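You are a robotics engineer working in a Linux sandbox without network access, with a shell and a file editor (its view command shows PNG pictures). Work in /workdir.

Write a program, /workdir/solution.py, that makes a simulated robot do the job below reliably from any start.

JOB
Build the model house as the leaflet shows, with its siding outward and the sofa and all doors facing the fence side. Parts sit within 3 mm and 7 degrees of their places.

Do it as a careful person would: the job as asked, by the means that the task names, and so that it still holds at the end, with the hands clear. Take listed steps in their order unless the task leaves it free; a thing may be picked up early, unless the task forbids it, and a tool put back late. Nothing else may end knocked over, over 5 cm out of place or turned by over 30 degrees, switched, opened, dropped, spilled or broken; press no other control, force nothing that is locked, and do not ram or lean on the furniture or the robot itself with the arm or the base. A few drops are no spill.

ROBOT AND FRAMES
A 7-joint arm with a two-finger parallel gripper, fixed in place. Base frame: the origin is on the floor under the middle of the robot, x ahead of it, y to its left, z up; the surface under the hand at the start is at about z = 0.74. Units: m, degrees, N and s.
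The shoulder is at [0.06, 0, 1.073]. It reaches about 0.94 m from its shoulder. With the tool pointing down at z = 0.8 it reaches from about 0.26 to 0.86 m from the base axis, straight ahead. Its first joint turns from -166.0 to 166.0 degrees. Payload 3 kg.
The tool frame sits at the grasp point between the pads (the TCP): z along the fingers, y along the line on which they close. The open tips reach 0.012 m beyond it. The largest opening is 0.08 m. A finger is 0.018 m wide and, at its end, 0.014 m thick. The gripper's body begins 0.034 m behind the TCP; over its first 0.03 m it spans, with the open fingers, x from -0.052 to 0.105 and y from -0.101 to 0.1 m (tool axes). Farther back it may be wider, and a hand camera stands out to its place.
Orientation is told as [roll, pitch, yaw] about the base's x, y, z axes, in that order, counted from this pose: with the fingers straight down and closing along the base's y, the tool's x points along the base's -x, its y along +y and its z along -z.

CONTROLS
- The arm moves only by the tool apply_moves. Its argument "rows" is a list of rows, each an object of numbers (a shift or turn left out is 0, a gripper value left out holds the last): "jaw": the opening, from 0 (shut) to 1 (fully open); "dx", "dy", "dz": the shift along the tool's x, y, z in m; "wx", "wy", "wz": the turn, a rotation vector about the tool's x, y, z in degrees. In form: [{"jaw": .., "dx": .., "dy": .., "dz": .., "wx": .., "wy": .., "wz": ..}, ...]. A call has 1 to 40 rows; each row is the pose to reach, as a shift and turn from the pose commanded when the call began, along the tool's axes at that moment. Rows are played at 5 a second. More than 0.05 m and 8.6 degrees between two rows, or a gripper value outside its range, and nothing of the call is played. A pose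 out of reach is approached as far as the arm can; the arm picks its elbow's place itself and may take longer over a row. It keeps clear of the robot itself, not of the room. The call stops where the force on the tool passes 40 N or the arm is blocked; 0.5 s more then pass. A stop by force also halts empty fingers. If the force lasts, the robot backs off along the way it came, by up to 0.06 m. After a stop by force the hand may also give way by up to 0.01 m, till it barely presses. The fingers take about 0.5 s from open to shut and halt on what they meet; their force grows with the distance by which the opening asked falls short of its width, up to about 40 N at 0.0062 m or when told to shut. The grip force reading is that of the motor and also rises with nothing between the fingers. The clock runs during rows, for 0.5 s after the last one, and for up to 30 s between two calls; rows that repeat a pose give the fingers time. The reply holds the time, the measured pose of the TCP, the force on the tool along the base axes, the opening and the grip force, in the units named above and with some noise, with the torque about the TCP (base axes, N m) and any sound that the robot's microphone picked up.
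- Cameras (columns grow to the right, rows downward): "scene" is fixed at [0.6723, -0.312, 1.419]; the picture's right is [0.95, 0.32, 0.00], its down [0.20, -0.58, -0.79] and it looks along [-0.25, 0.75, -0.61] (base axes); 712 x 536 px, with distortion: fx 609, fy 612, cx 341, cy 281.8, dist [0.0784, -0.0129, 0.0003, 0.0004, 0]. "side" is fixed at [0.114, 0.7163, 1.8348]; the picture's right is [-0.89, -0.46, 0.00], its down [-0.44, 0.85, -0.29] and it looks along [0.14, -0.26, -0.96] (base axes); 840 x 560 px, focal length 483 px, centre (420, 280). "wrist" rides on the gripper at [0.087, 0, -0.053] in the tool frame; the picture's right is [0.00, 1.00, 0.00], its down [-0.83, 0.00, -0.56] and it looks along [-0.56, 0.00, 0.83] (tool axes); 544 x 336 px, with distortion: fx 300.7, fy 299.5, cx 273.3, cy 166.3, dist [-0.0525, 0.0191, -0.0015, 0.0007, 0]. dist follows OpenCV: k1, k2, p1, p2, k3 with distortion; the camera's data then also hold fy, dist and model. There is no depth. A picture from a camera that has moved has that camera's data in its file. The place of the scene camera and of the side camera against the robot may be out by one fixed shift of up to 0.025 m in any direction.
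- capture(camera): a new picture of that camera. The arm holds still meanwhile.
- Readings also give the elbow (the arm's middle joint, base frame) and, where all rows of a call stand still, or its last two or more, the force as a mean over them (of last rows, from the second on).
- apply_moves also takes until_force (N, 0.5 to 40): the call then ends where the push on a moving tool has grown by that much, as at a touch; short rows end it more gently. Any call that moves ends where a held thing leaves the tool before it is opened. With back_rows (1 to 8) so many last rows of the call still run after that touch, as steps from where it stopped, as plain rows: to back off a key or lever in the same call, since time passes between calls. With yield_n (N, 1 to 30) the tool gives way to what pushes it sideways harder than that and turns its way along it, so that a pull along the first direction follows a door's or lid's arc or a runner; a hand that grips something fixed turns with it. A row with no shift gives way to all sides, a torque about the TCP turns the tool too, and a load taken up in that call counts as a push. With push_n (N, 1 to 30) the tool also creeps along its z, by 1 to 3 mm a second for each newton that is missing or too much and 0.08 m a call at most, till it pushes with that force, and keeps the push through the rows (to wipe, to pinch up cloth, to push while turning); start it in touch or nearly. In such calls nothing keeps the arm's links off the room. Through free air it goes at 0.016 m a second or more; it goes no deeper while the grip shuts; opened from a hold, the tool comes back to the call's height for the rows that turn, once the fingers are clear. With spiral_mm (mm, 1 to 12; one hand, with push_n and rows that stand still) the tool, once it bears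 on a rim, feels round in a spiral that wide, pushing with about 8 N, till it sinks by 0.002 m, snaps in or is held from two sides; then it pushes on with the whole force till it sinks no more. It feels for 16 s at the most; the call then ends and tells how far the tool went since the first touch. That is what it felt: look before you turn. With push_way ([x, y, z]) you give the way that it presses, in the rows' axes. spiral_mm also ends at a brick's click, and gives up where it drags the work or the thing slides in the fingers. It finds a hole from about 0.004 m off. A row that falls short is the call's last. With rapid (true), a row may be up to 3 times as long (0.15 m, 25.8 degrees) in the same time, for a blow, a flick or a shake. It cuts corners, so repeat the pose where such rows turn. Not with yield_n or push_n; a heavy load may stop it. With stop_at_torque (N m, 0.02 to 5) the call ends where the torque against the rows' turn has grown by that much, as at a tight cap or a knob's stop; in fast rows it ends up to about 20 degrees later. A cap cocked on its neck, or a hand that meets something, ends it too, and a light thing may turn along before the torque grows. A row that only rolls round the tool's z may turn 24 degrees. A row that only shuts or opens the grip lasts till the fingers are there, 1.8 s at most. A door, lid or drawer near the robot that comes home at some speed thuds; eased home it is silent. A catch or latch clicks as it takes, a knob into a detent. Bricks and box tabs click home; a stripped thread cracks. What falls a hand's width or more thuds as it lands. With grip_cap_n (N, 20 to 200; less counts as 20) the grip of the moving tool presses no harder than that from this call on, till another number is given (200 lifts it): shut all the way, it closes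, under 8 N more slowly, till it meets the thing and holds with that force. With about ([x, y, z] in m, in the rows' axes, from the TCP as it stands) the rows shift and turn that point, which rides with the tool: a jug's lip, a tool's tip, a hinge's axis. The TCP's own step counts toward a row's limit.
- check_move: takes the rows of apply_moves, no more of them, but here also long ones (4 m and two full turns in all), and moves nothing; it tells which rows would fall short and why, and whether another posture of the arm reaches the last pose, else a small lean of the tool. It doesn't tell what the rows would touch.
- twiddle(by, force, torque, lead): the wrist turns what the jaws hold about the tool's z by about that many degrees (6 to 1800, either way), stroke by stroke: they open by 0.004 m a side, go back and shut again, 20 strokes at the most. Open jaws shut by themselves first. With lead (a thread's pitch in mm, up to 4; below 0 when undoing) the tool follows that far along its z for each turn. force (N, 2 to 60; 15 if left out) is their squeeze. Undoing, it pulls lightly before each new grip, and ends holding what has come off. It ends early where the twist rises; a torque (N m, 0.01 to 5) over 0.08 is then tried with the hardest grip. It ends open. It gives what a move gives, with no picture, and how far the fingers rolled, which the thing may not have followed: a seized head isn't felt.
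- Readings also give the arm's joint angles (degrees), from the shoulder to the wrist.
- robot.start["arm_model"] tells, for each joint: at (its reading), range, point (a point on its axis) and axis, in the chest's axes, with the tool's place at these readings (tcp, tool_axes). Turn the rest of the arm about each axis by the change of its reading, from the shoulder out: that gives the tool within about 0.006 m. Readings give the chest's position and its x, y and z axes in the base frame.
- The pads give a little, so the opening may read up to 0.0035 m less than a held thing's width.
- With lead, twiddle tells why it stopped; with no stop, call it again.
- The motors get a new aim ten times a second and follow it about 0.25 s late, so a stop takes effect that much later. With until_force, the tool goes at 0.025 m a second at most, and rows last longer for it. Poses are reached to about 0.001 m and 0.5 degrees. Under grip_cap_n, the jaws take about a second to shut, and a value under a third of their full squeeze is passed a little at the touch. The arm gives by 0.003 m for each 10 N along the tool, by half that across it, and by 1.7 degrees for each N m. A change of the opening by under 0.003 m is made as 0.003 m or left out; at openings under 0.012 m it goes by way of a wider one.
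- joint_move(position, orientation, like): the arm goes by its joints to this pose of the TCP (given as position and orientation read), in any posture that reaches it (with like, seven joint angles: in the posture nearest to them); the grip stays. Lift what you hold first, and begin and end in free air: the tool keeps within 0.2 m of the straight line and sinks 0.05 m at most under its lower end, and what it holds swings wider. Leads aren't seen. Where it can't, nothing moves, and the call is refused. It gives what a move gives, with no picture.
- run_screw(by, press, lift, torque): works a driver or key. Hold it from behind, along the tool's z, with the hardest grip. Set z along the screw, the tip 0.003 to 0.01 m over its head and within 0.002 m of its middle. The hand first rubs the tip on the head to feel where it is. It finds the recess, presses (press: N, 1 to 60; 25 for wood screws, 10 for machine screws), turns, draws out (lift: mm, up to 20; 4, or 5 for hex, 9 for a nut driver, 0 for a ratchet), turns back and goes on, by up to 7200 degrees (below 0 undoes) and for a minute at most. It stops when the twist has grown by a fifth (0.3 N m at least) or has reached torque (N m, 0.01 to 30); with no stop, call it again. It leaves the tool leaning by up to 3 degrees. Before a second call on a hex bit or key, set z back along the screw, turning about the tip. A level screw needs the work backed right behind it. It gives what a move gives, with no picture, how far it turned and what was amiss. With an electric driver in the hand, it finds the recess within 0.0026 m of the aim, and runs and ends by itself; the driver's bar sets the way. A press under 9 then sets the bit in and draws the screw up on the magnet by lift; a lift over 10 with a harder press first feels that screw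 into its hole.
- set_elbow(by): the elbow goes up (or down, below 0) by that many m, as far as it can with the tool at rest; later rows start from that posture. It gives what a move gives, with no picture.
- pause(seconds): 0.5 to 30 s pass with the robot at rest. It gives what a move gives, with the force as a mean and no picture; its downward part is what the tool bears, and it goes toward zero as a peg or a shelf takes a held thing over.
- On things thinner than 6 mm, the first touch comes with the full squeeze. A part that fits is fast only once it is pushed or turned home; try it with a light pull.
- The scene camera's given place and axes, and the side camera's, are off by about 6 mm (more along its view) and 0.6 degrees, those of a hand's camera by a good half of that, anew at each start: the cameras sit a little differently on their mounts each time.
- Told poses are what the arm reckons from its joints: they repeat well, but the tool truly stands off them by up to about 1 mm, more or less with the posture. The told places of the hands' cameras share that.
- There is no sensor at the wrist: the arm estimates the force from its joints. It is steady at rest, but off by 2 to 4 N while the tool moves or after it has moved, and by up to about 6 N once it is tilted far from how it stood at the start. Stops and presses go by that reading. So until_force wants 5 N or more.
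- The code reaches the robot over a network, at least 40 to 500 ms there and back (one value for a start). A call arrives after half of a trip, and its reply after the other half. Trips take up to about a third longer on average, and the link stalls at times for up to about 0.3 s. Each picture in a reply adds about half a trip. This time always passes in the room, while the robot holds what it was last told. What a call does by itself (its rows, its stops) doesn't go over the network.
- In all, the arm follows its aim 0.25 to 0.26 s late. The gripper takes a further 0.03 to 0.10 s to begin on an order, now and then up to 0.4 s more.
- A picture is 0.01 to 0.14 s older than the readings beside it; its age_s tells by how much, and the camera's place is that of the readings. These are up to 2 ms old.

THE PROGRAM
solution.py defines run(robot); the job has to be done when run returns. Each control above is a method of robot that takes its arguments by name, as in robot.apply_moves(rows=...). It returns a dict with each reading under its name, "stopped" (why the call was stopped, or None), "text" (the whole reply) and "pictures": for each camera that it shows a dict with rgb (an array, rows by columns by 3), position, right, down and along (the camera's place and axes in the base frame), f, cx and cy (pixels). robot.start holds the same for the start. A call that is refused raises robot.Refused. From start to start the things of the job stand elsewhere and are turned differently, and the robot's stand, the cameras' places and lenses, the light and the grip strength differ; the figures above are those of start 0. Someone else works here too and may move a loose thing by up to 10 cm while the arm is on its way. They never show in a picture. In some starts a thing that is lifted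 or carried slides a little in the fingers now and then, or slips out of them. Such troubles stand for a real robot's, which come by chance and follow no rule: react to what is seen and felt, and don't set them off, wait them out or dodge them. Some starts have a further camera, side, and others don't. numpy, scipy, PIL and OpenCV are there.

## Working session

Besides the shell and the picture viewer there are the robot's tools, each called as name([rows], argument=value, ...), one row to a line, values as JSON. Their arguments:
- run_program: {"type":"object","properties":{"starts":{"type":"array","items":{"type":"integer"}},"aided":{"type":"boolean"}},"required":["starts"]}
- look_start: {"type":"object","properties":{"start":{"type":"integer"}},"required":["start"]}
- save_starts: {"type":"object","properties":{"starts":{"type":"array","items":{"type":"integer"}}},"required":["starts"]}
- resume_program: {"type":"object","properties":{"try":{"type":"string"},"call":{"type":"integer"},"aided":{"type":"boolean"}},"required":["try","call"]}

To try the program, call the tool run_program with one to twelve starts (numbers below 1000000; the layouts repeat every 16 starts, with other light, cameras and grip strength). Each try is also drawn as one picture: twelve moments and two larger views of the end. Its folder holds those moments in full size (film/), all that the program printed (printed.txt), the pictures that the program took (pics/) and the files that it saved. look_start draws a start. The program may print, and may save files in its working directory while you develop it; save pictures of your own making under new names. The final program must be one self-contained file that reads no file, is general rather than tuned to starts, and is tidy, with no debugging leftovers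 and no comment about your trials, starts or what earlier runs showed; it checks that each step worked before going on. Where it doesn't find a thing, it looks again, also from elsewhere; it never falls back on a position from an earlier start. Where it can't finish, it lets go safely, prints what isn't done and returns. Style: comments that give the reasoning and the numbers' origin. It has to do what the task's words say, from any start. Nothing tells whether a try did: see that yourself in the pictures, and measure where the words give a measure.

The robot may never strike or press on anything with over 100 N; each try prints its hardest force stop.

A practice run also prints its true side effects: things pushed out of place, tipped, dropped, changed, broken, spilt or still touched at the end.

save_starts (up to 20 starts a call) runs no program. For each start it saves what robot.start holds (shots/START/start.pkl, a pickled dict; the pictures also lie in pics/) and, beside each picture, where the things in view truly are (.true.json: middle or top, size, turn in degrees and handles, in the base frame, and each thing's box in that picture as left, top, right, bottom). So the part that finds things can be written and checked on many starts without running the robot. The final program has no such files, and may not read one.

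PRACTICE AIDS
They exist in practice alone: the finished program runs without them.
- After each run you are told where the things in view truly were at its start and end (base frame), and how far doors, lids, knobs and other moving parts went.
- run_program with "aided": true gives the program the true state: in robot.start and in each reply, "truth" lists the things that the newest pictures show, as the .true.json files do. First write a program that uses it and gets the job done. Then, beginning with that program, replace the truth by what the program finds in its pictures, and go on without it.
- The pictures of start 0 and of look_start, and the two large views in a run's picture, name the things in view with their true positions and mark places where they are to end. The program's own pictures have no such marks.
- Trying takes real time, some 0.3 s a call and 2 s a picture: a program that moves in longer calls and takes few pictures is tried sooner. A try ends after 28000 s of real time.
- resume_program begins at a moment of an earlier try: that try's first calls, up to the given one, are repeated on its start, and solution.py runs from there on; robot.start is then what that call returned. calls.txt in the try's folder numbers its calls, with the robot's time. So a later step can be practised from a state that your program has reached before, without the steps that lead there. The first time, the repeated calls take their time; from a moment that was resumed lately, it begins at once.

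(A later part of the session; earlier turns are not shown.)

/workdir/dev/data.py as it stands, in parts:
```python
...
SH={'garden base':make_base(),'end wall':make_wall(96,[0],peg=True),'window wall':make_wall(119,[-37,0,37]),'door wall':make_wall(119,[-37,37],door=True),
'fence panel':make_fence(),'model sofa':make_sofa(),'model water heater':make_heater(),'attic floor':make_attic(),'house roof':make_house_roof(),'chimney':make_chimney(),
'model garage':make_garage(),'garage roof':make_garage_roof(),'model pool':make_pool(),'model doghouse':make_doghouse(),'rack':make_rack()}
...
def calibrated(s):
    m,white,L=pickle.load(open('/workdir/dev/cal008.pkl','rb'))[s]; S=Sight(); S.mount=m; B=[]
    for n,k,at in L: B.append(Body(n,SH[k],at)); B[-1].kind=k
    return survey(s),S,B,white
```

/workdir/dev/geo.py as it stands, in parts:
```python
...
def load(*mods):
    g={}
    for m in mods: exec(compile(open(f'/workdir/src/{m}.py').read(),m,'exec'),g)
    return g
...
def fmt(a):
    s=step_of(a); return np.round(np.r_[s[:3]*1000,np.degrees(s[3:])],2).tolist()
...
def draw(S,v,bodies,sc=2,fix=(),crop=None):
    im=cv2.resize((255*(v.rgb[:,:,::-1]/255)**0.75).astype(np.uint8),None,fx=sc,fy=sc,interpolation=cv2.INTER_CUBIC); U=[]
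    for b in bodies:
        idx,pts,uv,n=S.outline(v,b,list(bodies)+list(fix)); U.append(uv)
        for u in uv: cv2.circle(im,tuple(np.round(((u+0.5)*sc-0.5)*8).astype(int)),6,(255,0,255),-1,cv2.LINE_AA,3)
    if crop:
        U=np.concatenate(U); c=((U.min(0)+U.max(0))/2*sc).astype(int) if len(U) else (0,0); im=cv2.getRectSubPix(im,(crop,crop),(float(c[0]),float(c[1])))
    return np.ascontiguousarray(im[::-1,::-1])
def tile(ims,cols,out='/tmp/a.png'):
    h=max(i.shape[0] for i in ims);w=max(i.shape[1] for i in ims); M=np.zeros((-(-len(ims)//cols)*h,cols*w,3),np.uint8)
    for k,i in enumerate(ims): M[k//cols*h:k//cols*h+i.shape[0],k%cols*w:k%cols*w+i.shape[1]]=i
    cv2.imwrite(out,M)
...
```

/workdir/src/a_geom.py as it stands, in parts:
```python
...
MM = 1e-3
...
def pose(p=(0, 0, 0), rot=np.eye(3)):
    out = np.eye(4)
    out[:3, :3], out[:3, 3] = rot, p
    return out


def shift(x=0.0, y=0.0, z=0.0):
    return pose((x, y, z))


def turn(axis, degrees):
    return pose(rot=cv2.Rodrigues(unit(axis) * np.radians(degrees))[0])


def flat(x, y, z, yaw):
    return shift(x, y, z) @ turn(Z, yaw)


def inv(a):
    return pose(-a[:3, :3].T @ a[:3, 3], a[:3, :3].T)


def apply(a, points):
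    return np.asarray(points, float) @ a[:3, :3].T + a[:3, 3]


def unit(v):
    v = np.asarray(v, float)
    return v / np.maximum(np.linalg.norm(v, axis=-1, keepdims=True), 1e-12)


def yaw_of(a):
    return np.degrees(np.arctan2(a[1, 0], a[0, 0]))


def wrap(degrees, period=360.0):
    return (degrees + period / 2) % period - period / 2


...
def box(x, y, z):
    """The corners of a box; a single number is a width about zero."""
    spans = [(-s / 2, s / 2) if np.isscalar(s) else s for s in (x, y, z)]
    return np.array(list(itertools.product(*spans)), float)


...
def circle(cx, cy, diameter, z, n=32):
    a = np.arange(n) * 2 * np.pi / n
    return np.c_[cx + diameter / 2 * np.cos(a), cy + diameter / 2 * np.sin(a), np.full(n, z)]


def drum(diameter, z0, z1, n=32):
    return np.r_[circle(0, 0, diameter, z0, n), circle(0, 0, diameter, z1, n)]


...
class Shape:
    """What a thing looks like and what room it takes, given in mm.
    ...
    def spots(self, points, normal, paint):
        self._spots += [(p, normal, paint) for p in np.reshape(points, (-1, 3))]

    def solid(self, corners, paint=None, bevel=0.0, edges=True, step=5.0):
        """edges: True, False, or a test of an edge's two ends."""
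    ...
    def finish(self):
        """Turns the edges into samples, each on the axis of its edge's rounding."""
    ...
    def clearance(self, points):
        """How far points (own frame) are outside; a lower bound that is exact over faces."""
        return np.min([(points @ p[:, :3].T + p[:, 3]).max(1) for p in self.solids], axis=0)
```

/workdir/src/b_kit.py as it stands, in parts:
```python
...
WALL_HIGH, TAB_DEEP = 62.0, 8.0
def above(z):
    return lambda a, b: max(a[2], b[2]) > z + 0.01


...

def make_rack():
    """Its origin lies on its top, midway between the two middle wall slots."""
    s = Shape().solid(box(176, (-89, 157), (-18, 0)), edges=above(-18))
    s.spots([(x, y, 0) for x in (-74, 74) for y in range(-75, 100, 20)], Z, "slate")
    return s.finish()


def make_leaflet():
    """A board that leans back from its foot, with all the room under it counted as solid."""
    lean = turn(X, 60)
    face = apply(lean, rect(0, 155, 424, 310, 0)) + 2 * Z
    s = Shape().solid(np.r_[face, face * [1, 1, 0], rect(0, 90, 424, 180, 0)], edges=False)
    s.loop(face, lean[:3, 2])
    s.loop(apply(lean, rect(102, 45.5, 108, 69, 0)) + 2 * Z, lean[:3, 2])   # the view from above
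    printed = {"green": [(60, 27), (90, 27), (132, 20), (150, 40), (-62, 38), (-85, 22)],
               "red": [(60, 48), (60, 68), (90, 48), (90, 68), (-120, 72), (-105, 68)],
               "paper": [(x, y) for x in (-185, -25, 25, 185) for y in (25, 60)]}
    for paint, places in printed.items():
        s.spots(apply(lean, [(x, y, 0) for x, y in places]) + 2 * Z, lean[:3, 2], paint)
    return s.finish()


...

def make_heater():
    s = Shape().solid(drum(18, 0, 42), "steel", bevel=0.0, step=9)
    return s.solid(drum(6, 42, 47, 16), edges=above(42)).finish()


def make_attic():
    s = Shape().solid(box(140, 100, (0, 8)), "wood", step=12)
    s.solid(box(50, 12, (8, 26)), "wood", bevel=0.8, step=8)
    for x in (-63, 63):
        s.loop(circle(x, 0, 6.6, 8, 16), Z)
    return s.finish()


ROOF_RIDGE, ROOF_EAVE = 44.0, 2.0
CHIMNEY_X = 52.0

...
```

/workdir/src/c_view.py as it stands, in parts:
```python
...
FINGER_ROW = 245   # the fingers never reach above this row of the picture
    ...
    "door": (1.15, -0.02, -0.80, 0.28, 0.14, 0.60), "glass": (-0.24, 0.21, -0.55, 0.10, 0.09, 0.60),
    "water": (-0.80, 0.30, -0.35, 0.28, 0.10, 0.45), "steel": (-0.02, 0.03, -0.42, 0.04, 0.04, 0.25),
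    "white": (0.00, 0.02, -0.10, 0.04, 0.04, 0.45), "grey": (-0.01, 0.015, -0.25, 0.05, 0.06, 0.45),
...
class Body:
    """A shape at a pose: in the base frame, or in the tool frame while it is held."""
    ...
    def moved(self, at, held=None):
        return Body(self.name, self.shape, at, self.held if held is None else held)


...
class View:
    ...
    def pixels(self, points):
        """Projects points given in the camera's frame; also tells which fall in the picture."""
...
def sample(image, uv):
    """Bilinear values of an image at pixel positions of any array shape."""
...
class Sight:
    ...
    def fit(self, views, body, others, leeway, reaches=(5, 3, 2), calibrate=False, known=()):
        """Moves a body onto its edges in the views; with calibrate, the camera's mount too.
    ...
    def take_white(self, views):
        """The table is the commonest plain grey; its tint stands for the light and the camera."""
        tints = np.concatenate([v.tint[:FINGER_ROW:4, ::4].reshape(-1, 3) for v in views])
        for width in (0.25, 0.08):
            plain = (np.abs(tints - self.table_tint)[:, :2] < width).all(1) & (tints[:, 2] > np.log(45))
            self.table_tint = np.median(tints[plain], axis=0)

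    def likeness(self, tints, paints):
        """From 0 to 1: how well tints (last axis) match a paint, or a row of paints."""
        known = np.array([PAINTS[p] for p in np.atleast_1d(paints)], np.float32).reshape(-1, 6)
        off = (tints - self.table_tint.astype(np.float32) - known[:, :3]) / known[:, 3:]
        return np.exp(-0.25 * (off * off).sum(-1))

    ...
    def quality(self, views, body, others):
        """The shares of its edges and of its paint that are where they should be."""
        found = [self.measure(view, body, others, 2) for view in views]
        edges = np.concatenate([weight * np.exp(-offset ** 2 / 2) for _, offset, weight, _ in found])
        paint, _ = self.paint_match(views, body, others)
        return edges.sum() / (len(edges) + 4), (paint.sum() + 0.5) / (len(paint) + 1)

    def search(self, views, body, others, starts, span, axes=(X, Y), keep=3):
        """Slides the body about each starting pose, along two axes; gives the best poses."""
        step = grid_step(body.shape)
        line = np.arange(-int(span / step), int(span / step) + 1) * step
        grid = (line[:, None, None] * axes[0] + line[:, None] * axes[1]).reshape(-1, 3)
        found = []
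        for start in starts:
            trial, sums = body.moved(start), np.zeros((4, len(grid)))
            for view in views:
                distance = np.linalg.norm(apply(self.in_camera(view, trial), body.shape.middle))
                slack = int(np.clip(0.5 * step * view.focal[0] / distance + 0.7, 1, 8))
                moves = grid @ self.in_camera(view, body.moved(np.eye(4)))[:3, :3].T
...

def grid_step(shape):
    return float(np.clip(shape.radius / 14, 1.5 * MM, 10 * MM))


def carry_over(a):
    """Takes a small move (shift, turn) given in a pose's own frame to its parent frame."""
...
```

View /tmp/a.png

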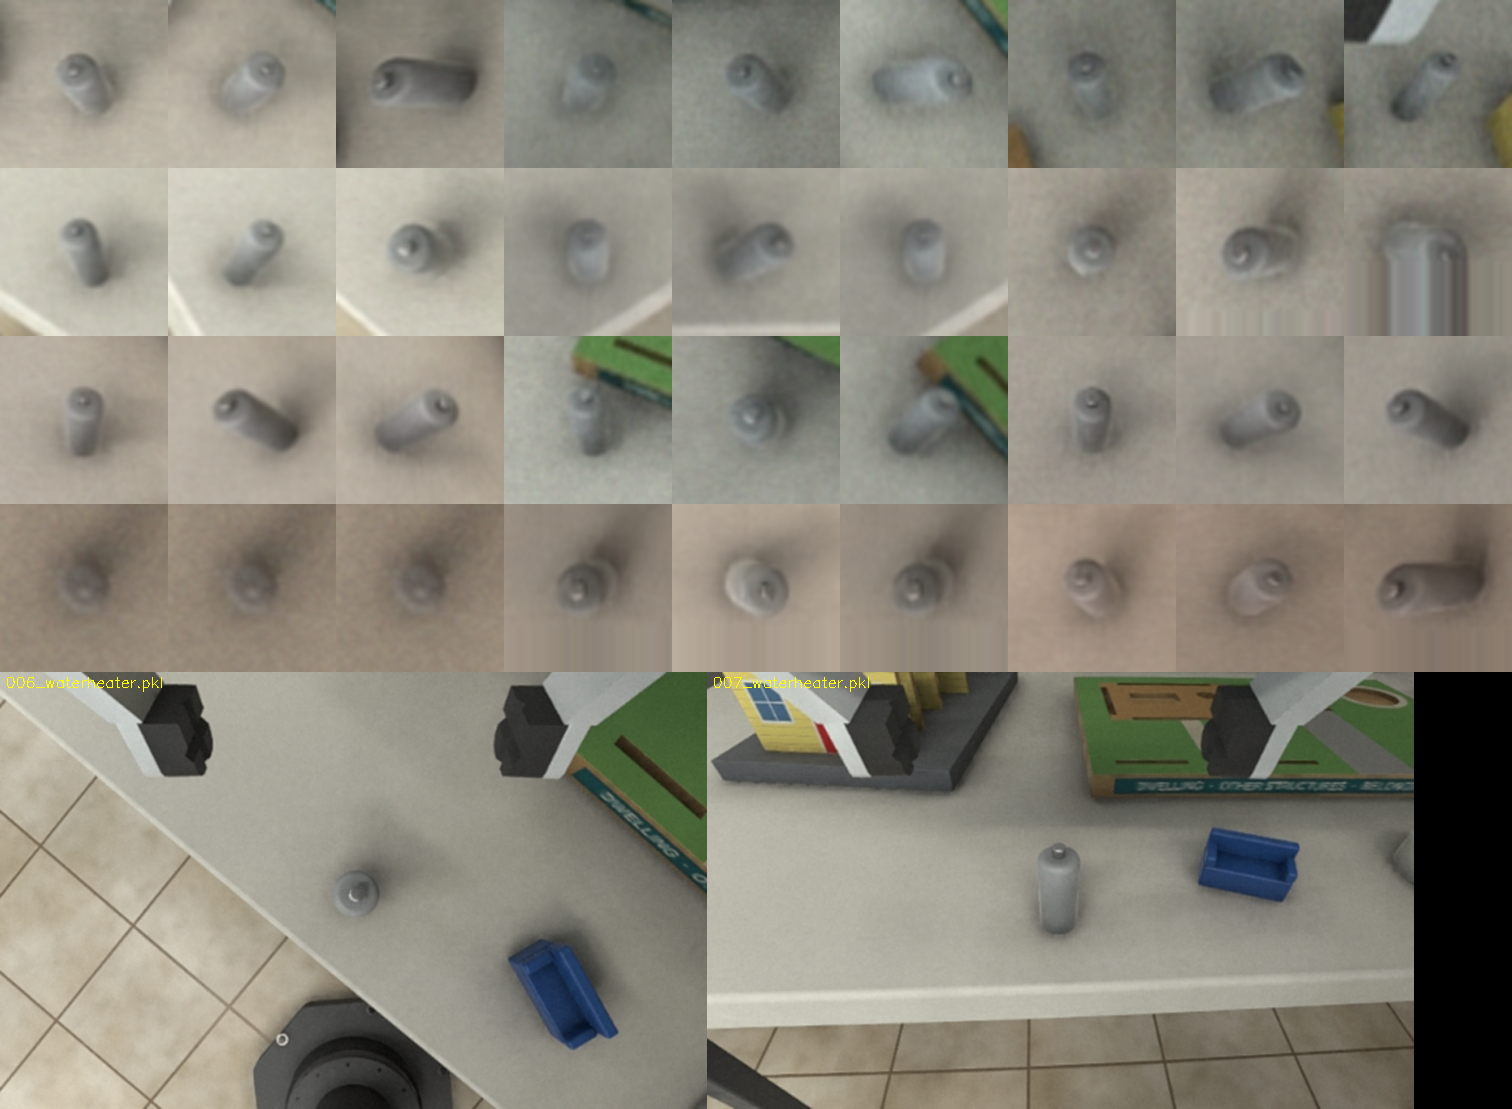

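```bash
cd /workdir; python - <<'E'
s=open('/workdir/src/b_kit.py').read()
a=s.index('def make_rack'); b=s.index('def make_leaflet')
s=s[:a]+'''RACK_WALL_SLOTS = [(0, y) for y in (-67.5, -22.5, 22.5, 67.5)]
RACK_FENCE_SLOTS = [(x, 135.5) for x in (-45, 45)]


def make_rack(loaded=False):
    """Its origin lies on its top, midway between the two middle wall slots."""
    s = Shape().solid(box(176, (-89, 157), (-18, 0)), edges=above(-18))
    s.spots([(x, y, 0) for x in (-80, -68, 68, 80) for y in range(-80, 100, 30)], Z, "slate")
    s.spots([(x, y, 0) for x in (-70, -25, 25, 70) for y in (110, 150)], Z, "slate")
    for _, y in RACK_WALL_SLOTS if loaded else ():
        s.solid(box(96, (y - 3, y + 3), (0, WALL_HIGH)), edges=lambda a, b: a[0] != b[0] and a[2] > 0)
        s.spots([(x, y, WALL_HIGH) for x in range(-42, 43, 12)], Z, "wood")
    return s.finish()


'''+s[b:]
a=s.index('def make_heater'); b=s.index('def make_attic')
s=s[:a]+'''def make_heater():
    s = Shape().solid(np.r_[drum(18, 0, 39), circle(0, 0, 16.5, 41), circle(0, 0, 13, 42)], edges=False)
    for a, b in zip(circle(0, 0, 18, 0), np.roll(circle(0, 0, 18, 0), 1, axis=0)):
        out, side = unit(a + b), unit(np.cross(b - a, Z))
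        s.line(a, b, out, -Z, bevel=1, rim_only=True)
        s.line(a + 42 * Z, b + 42 * Z, out, Z, bevel=3.5, rim_only=True)
        s.line(a + Z, a + 39 * Z, out, apply(turn(Z, 360 / 32), out), rim_only=True)
    for z in (10, 20, 30):
        for p in circle(0, 0, 18, z, 8):
            s.spots(p, unit(p * [1, 1, 0]), "steel")
    s.spots(circle(0, 0, 11, 42, 6), Z, "steel")
    return s.solid(drum(6, 42, 47, 16), edges=above(42)).finish()


'''+s[b:]
s=s.replace("out, side = unit(a + b), unit(np.cross(b - a, Z))","out = unit(a + b)")
open('/workdir/src/b_kit.py','w').write(s)
s=open('/workdir/src/c_view.py').read()
s=s.replace('''starts, span, axes=(X, Y), keep=3):
        """Slides the body about each starting pose, along two axes; gives the best poses."""
        step = grid_step(body.shape)
''','''starts, span, step, axes=(X, Y), keep=3):
        """Slides the body about each starting pose, along two axes; gives the best poses."""
''')
s=s.replace('''"steel": (-0.02, 0.03, -0.42, 0.04, 0.04, 0.25)''','''"steel": (-0.02, 0.035, -0.42, 0.028, 0.028, 0.28)''')
s=s.replace('''def grid_step(shape):
    return float(np.clip(shape.radius / 14, 1.5 * MM, 10 * MM))


''','')
open('/workdir/src/c_view.py','w').write(s)
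E
cat > src/d_find.py <<'E'
# ---------------------------------------------------------------- finding things

RESTING = (5, 5, 0.8, 0.25, 0.25, 6)   # leeway of a thing that stands on something level
CELL = 4 * MM


def grid_step(shape):
    return float(np.clip(shape.radius / 14, 1.5 * MM, 10 * MM))


def turned_about_middle(shape, at, axis, angles):
    pivot = pose(apply(at, shape.middle))
    return [pivot @ turn(axis, angle) @ inv(pivot) @ at for angle in angles]


def turn_step(shape):
    """An angle that moves the shape's rim by a little more than a step of the search."""
    return np.degrees(1.6 * grid_step(shape) / shape.radius)


class Finder(Sight):
    """Finds shapes in pictures: first by their paint, then by their edges."""

    def patches(self, view, paints):
        if paints == ("steel",):
            # Grey on the grey table: a patch that is darker and bluer than a plain table round it.
            tint = view.tint - self.table_tint.astype(np.float32)
            own, around = cv2.GaussianBlur(tint, (0, 0), 2), cv2.medianBlur(
                np.clip(tint * 100 + 128, 0, 255).astype(np.uint8), 41) / np.float32(100) - 1.28
            odd = np.clip((own - around) @ [-10, 10, -1.5], 0, 1)
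            return (odd * (np.abs(own) < (0.1, 0.1, 0.9)).all(2)
                    * (np.abs(around) < (0.04, 0.04, 0.55)).all(2)).astype(np.float32)
        return np.max([self.likeness(view.tint, paint) for paint in paints], axis=0)

    def seeds(self, views, shape, paints, height, centre, span, others):
        """Places on a level plane where all views that look there see a patch of these paints."""
        line = np.arange(-span, span, CELL)
        cells = np.stack(np.meshgrid(centre[0] + line, centre[1] + line, [height]), -1).reshape(-1, 3)
        total, looks = np.zeros((2, len(cells)))
        for view in views:
            uv, inside = view.pixels(apply(inv(view.tool @ self.mount), cells))
            inside &= uv[:, 1] < FINGER_ROW
            total[inside] += sample(self.patches(view, paints), uv[inside])
            looks += inside
        width = np.sort(shape.high - shape.low)[1] / CELL
        level = ndimage.gaussian_filter((total / (looks + 0.6)).reshape(len(line), -1), width / 4)
        peaks = np.flatnonzero((level == ndimage.maximum_filter(level, max(width, 5))) & (level > 0.04))
        peaks = peaks[np.argsort(-level.ravel()[peaks])]
        for other in others:
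            peaks = peaks[other.shape.clearance(apply(inv(other.at), cells[peaks])) > 4 * MM]
        return cells[peaks]

    def best_views(self, views, point, count):
        """The nearest views that have a point well inside their picture."""
        ranked = []
        for view in views:
            own = apply(inv(view.tool @ self.mount), [point])
            (u, v), inside = (a[0] for a in view.pixels(own))
            edge = min(u, view.size[0] - u, v, FINGER_ROW + 40 - v)
            if inside and edge > 0:
                ranked.append((np.linalg.norm(own) + 0.3 * max(0, 1 - edge / 60), view))
        return [view for _, view in sorted(ranked, key=lambda r: r[0])[:count]]

    def locate(self, views, body, others, starts, span, leeway=RESTING, axes=(X, Y)):
        """Searches about these poses and fits the best; gives Findings, the best first."""
        shape, step, out = body.shape, grid_step(body.shape), []
        for at in self.search(views, body, others, starts, span, step, axes):
            if step > 2.5 * MM:
                near = turned_about_middle(shape, at, np.cross(*axes), np.linspace(-1, 1, 9) * turn_step(shape))
                at = self.search(views, body, others, near, 1.6 * step, step / 4, axes, keep=1)[0]
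            fitted, _ = self.fit(views, body.moved(at), others, leeway, (4, 2))
            out.append(Finding(fitted, *self.quality(views, fitted, others)))
        return sorted(out, key=lambda f: -f.merit)


class Finding:
    def __init__(self, body, edges, paint):
        self.body, self.edges, self.paint, self.merit = body, edges, paint, edges + paint
E
cat > /tmp/f.py <<'E'
exec(open('/workdir/dev/data.py').read())
exec(open('/workdir/src/d_find.py').read(),globals())
import time
K={'garden base':('green',360),'rack':('slate',360),'house roof':('red',360),'attic floor':('wood',180),'model garage':('yellow',360),'garage roof':('dark',180),'model pool':('water',0),
 'model sofa':('blue',360),'model doghouse':('orange',360),'chimney':('brick dark',90),'model water heater':('steel',0)}
LF=make_leaflet(); SH['rack']=make_rack(True)
for s in map(int,sys.argv[1:]):
    V,S0,B,white=calibrated(s); S=Finder(); S.mount=S0.mount; S.take_white(V[8:]); V=V[:8]+V[11:]
    known=[]; t0=time.time(); print('start',s,end=': ')
    for kind,(paint,period) in K.items():
        sh=SH[kind]; z=0.74-sh.low[2]; body=Body(kind,sh,np.eye(4)); t1=time.time()
        h=0.74+(sh.high[2]-sh.low[2])*0.6 if kind not in('rack','garden base') else 0.76
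        seeds=S.seeds(V,sh,tuple(paint.split()),h,B[0].at[:2,3],0.75,known)[:4 if paint!='steel' else 8]; res=[]
        for k,p in enumerate(seeds):
            vs=S.best_views(V,p,3)
            if not vs: continue
            starts=turned_about_middle(sh,shift(p[0],p[1],z)@pose(-sh.middle*[1,1,0]),Z,np.arange(0,period+1e-3,turn_step(sh)))
            r=S.locate(vs,body,known,starts,0.01+0.5*sh.radius); res.append((r[0],k,r[1:]))
            if r[0].merit>1.35 and paint!='steel': break
        res.sort(key=lambda r:-r[0].merit); f,k,rest=res[0]; b=f.body; t=[x for x in B if x.kind==kind][0]
        d=np.linalg.norm(apply(b.at,sh.middle)-apply(t.at,sh.middle))*1000; dy=wrap(yaw_of(b.at)-yaw_of(t.at),period or 1e-9)
        bad=d>2 or abs(wrap(dy,180))>4
        if bad or k or f.merit<1.35 or paint=='steel': print('%s%s seed%d e%.2f p%.2f err %.1f %.0f other %s;'%('BAD ' if bad else '',kind[-6:],k,f.edges,f.paint,d,dy,['%.2f/%.2f'%(x[0].edges,x[0].paint) for x in res[1:3]]),end=' ')
        elif abs(dy)>90: print('flip',kind[-8:],'%.2f;'%(f.merit-rest[0].merit),end=' ')
        known.append(b)
        if kind=='garden base':
            away=b.at@turn(Z,0 if b.at[:2,1]@b.at[:2,3]>0 else 180); lb=Body('leaflet',LF,np.eye(4)); vs=S.best_views(V,apply(away,[0,0.22,0.04]),4)
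            r=S.locate(vs,lb,known,[away@flat(0,0.2,-0.02,a) for a in range(-27,28,3)],0.15); known.append(r[0].body)
            print('leaf %.2f %.2f'%(r[0].edges,r[0].paint),np.round(fmt(inv(away)@r[0].body.at))[[0,1,2,5]],end='; ')
        if kind=='rack': known+=[x for x in B if 'wall' in x.kind or 'fence' in x.kind]
    print('%.0fs'%(time.time()-t0))
E
(python /tmp/f.py 0 1 2 3 4 5 > /tmp/o1 2>&1 & python /tmp/f.py 6 7 8 9 10 11 >/tmp/o2 2>&1; wait); cat /tmp/o1 /tmp/o2
```

```text
start 0: leaf 0.86 0.73 [-52. 161. -18.   5.]; BAD himney seed0 e0.51 p0.77 err 507.8 -44 other ['0.20/0.38', '0.19/0.38']; BAD heater seed1 e0.73 p0.78 err 412.6 -0 other ['0.50/0.75', '0.46/0.74']; 31s
start 1: leaf 0.90 0.72 [  2. 169. -19.   2.]; rack seed1 e0.73 p0.75 err 0.7 0 other ['0.43/0.66']; BAD garage seed3 e0.52 p0.48 err 700.2 29 other ['0.49/0.50', '0.28/0.26']; e roof seed1 e0.84 p0.83 err 0.1 -0 other ['0.21/0.93']; BAD himney seed2 e0.26 p0.41 err 348.0 38 other ['0.25/0.41', '0.23/0.42']; BAD heater seed0 e0.54 p0.75 err 482.6 0 other ['0.54/0.72', '0.49/0.67']; 30s
start 2: leaf 0.93 0.74 [ -7. 207. -19.   6.]; BAD rack seed0 e0.77 p0.79 err 2.1 0 other []; BAD himney seed2 e0.22 p0.46 err 249.0 12 other ['0.20/0.49', '0.18/0.47']; heater seed3 e0.62 p0.76 err 0.4 -0 other ['0.43/0.74', '0.39/0.64']; 26s
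start 3: leaf 0.94 0.75 [ 58. 206. -19.  -2.]; BAD himney seed1 e0.13 p0.49 err 653.7 11 other ['0.21/0.40', '0.22/0.40']; BAD heater seed5 e0.68 p0.75 err 347.8 -0 other ['0.60/0.70', '0.25/0.69']; 29s
start 4: leaf 0.93 0.74 [ 34. 161. -19.   1.]; BAD rack seed0 e0.57 p0.71 err 67.0 -180 other ['0.36/0.50', '0.29/0.21']; flip l garage 0.00; BAD himney seed0 e0.14 p0.50 err 58.5 5 other ['0.18/0.45', '0.10/0.51']; heater seed0 e0.47 p0.84 err 0.6 0 other ['0.26/0.79', '0.26/0.79']; 32s
start 5: leaf 0.95 0.75 [ 22. 167. -19.   1.]; BAD rack seed0 e0.76 p0.76 err 2.2 0 other []; garage seed3 e0.86 p0.73 err 1.3 -0 other ['0.45/0.46', '0.30/0.39']; flip doghouse 0.00; BAD himney seed3 e0.14 p0.55 err 537.1 11 other ['0.31/0.34', '0.24/0.36']; heater seed1 e0.62 p0.74 err 0.8 -0 other ['0.49/0.67', '0.56/0.58']; 28s
start 6: leaf 0.94 0.72 [-38. 148. -18.   2.]; flip l garage 0.01; flip doghouse 0.00; BAD himney seed1 e0.24 p0.50 err 293.9 36 other ['0.16/0.50', '0.15/0.46']; heater seed0 e0.66 p0.70 err 1.1 -0 other ['0.45/0.81', '0.30/0.75']; 31s
start 7: leaf 0.88 0.69 [ 48. 186. -19.   7.]; flip doghouse 0.06; BAD himney seed0 e0.17 p0.40 err 68.4 -41 other ['0.20/0.35', '0.05/0.46']; BAD heater seed0 e0.46 p0.69 err 2.7 -0 other ['0.43/0.72', '0.30/0.63']; 28s
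start 8: leaf 0.93 0.71 [ 39. 147. -19.   1.]; BAD rack seed0 e0.72 p0.78 err 2.5 0 other []; BAD himney seed1 e0.17 p0.46 err 471.7 22 other ['0.13/0.46', '0.21/0.37']; heater seed1 e0.60 p0.71 err 2.0 0 other ['0.38/0.82', '0.45/0.54']; 26s
start 9: leaf 0.89 0.73 [ 45. 151. -19.  -3.]; ghouse seed0 e0.64 p0.54 err 0.6 178 other ['0.17/0.05']; BAD himney seed3 e0.23 p0.45 err 179.6 -18 other ['0.15/0.47', '0.15/0.45']; BAD heater seed6 e0.56 p0.64 err 569.8 -0 other ['0.41/0.78', '0.49/0.62']; 28s
start 10: leaf 0.95 0.72 [-42. 212. -21. -12.]; e roof seed1 e0.78 p0.85 err 0.7 0 other ['0.32/0.94']; flip doghouse 0.00; BAD himney seed1 e0.07 p0.65 err 559.4 -28 other ['0.15/0.58', '0.17/0.41']; heater seed2 e0.53 p0.73 err 0.9 0 other ['0.59/0.66', '0.50/0.67']; 27s
start 11: leaf 0.90 0.71 [ 33. 168. -19. -10.]; BAD garage seed0 e0.29 p0.56 err 750.3 96 other ['0.30/0.55', '0.30/0.41']; ghouse seed0 e0.74 p0.54 err 0.1 1 other ['0.59/0.08']; BAD himney seed0 e0.10 p0.48 err 290.4 15 other ['0.08/0.48', '0.12/0.44']; heater seed0 e0.63 p0.70 err 0.7 0 other ['0.41/0.66', '0.20/0.77']; 31s
```

```bash
cd /workdir; python - <<'E'
s=open('/workdir/src/d_find.py').read()
a=s.index('    def seeds('); b=s.index('    def best_views')
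s=s[:a]+'''    def from_above(self, views, images, centre, span, height):
        """Cells of a level plane, and the mean of what the images show there."""
        line = np.arange(-span, span, CELL)
        cells = np.stack(np.meshgrid(centre[0] + line, centre[1] + line, [height]), -1).reshape(-1, 3)
        total, looks = np.zeros((2, len(cells)))
        for view, image in zip(views, images):
            uv, inside = view.pixels(apply(inv(view.tool @ self.mount), cells))
            inside &= uv[:, 1] < FINGER_ROW
            total[inside] += sample(image, uv[inside])
            looks += inside
        return cells, (total / (looks + 0.4)).reshape(len(line), -1)

    def table_outline(self, views, centre, height):
        """A flat shape round the largest stretch of plain table grey."""
        plain = [(np.abs(cv2.blur(v.tint, (7, 7)) - self.table_tint) < (0.03, 0.035, 0.55)).all(2)
                 for v in views]
        cells, level = self.from_above(views, [p.astype(np.float32) for p in plain], centre, 0.8, height)
        labels, _ = ndimage.label(ndimage.binary_opening(level > 0.55, iterations=2))
        sizes = np.bincount(labels.ravel())[1:]
        top = cells[np.isin(labels.ravel(), 1 + np.flatnonzero(sizes > 0.15 * sizes.max()))]
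        top = top[ConvexHull(top[:, :2]).vertices] / MM
        return Shape().solid(np.r_[top, top - 30 * Z], edges=False).finish()

    def seeds(self, views, shape, paints, height, centre, span, others):
        """Places where all views that look there see a patch of these paints, the best first."""
        cells, level = self.from_above(views, [self.patches(v, paints) for v in views], centre, span, height)
        width = np.sort(shape.high - shape.low)[1] / CELL
        level = ndimage.gaussian_filter(level, width / 4)
        # A small thing is a patch on its own, not a piece of a large one.
        level = level - 0.7 * ndimage.gaussian_filter(level, width)
        peaks = np.flatnonzero((level == ndimage.maximum_filter(level, max(width, 5))) & (level > 0.02))
        peaks = peaks[np.argsort(-level.ravel()[peaks])]
        for other in others:
            peaks = peaks[other.shape.clearance(apply(inv(other.at), cells[peaks])) > 4 * MM]
        return cells[peaks]

'''+s[b:]
open('/workdir/src/d_find.py','w').write(s)
s=open('/tmp/f.py').read()
s=s.replace("known=[]; t0=time.time();","known=[]; t0=time.time(); table=S.table_outline(V,B[0].at[:2,3],0.74);")
s=s.replace("known)[:4 if paint!='steel' else 8]; res=[]","known); seeds=seeds[table.clearance(seeds*[1,1,0]+0.73*Z)<0.005][:4 if paint!='steel' else 8]; res=[]")
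s=s.replace("        if bad or k","        if bad and d>4: pickle.dump((s,kind,b.at),open('/tmp/bad_%d_%s.pkl'%(s,kind[-4:]),'wb'))\n        if bad or k")
s=s.replace("            print('leaf","            if 0:print('leaf")
open('/tmp/f.py','w').write(s)
E
rm -f /tmp/bad_*; (python /tmp/f.py 0 1 2 3 4 5 > /tmp/o1 2>&1 & python /tmp/f.py 6 7 8 9 10 11 >/tmp/o2 2>&1; wait); cat /tmp/o1 /tmp/o2
cat > /tmp/v.py <<'E'
exec(open('/workdir/dev/data.py').read())
exec(open('/workdir/src/d_find.py').read(),globals())
ims=[]
for f in sorted(glob.glob('/tmp/bad_*')):
    s,kind,at=pickle.load(open(f,'rb')); V,S0,B,white=calibrated(s); S=Finder(); S.mount=S0.mount; b=Body('x',SH[kind],at)
    vs=S.best_views(V[:8],at[:3,3],3)
    for v in (vs+vs)[:2]:
        im=draw(S,v,[b],3,crop=240); cv2.putText(im,f[9:-4],(3,15),0,.5,(0,255,255)); ims.append(im)
tile(ims,6)
E
python /tmp/v.py
```

```text
start 0: BAD heater seed4 e0.57 p0.64 err 403.4 -0 other ['0.46/0.74', '0.50/0.58']; 30s
start 1: garage seed2 e0.84 p0.73 err 0.1 -180 other ['0.24/0.36', '0.28/0.26']; BAD heater seed0 e0.54 p0.75 err 482.6 0 other ['0.50/0.69', '0.49/0.67']; 32s
start 2: BAD rack seed0 e0.77 p0.79 err 2.1 0 other []; himney seed2 e0.82 p0.80 err 0.7 0 other ['0.47/0.50', '0.20/0.49']; heater seed2 e0.62 p0.76 err 0.4 -0 other ['0.43/0.74', '0.39/0.64']; 34s
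start 3: BAD himney seed0 e0.13 p0.49 err 653.7 11 other ['0.21/0.40', '0.34/0.25']; heater seed0 e0.60 p0.70 err 1.3 0 other ['0.56/0.61', '0.25/0.69']; 32s
start 4: BAD rack seed0 e0.57 p0.71 err 67.0 -180 other ['0.26/0.28', '0.29/0.21']; flip l garage 0.00; BAD himney seed1 e0.45 p0.61 err 553.7 5 other ['0.22/0.38', '0.18/0.39']; heater seed0 e0.47 p0.84 err 0.6 0 other ['0.26/0.79', '0.26/0.79']; 36s
start 5: BAD rack seed0 e0.76 p0.76 err 2.2 0 other []; garage seed2 e0.86 p0.73 err 1.3 -0 other ['0.45/0.46', '0.17/0.33']; flip doghouse 0.00; himney seed1 e0.80 p0.75 err 0.2 -0 other ['0.38/0.92']; heater seed0 e0.62 p0.74 err 0.8 -0 other ['0.56/0.58', '0.48/0.67']; 32s
start 6: flip l garage 0.01; flip doghouse 0.00; heater seed0 e0.66 p0.70 err 1.1 -0 other ['0.45/0.81', '0.21/0.72']; 25s
start 7: flip doghouse 0.06; BAD heater seed4 e0.43 p0.72 err 294.7 -0 other ['0.46/0.69', '0.30/0.63']; 31s
start 8: BAD rack seed0 e0.72 p0.78 err 2.5 0 other []; heater seed0 e0.60 p0.71 err 2.0 0 other ['0.38/0.82', '0.45/0.54']; 29s
start 9: ghouse seed0 e0.64 p0.54 err 0.6 178 other ['0.43/0.09', '0.17/0.06']; BAD himney seed1 e0.18 p0.47 err 180.1 -16 other ['0.14/0.45', '0.37/0.15']; BAD heater seed3 e0.56 p0.64 err 569.8 -0 other ['0.41/0.78', '0.49/0.62']; 38s
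start 10: BAD rack seed0 e0.68 p0.76 err 68.2 -180 other []; BAD l sofa seed0 e0.55 p0.80 err 2.1 8 other ['0.62/0.25', '0.18/0.50']; flip doghouse 0.00; BAD himney seed0 e0.57 p0.93 err 289.2 31 other []; heater seed0 e0.53 p0.73 err 0.9 0 other ['0.18/0.79', '0.23/0.71']; 30s
start 11: garage seed1 e0.89 p0.74 err 0.6 0 other ['0.29/0.56']; ghouse seed0 e0.74 p0.54 err 0.1 1 other ['0.79/0.08', '0.70/0.09']; himney seed3 e0.79 p0.76 err 0.6 -2 other ['0.08/0.60', '0.15/0.42']; heater seed0 e0.63 p0.70 err 0.7 0 other ['0.55/0.62', '0.50/0.66']; 38s
```

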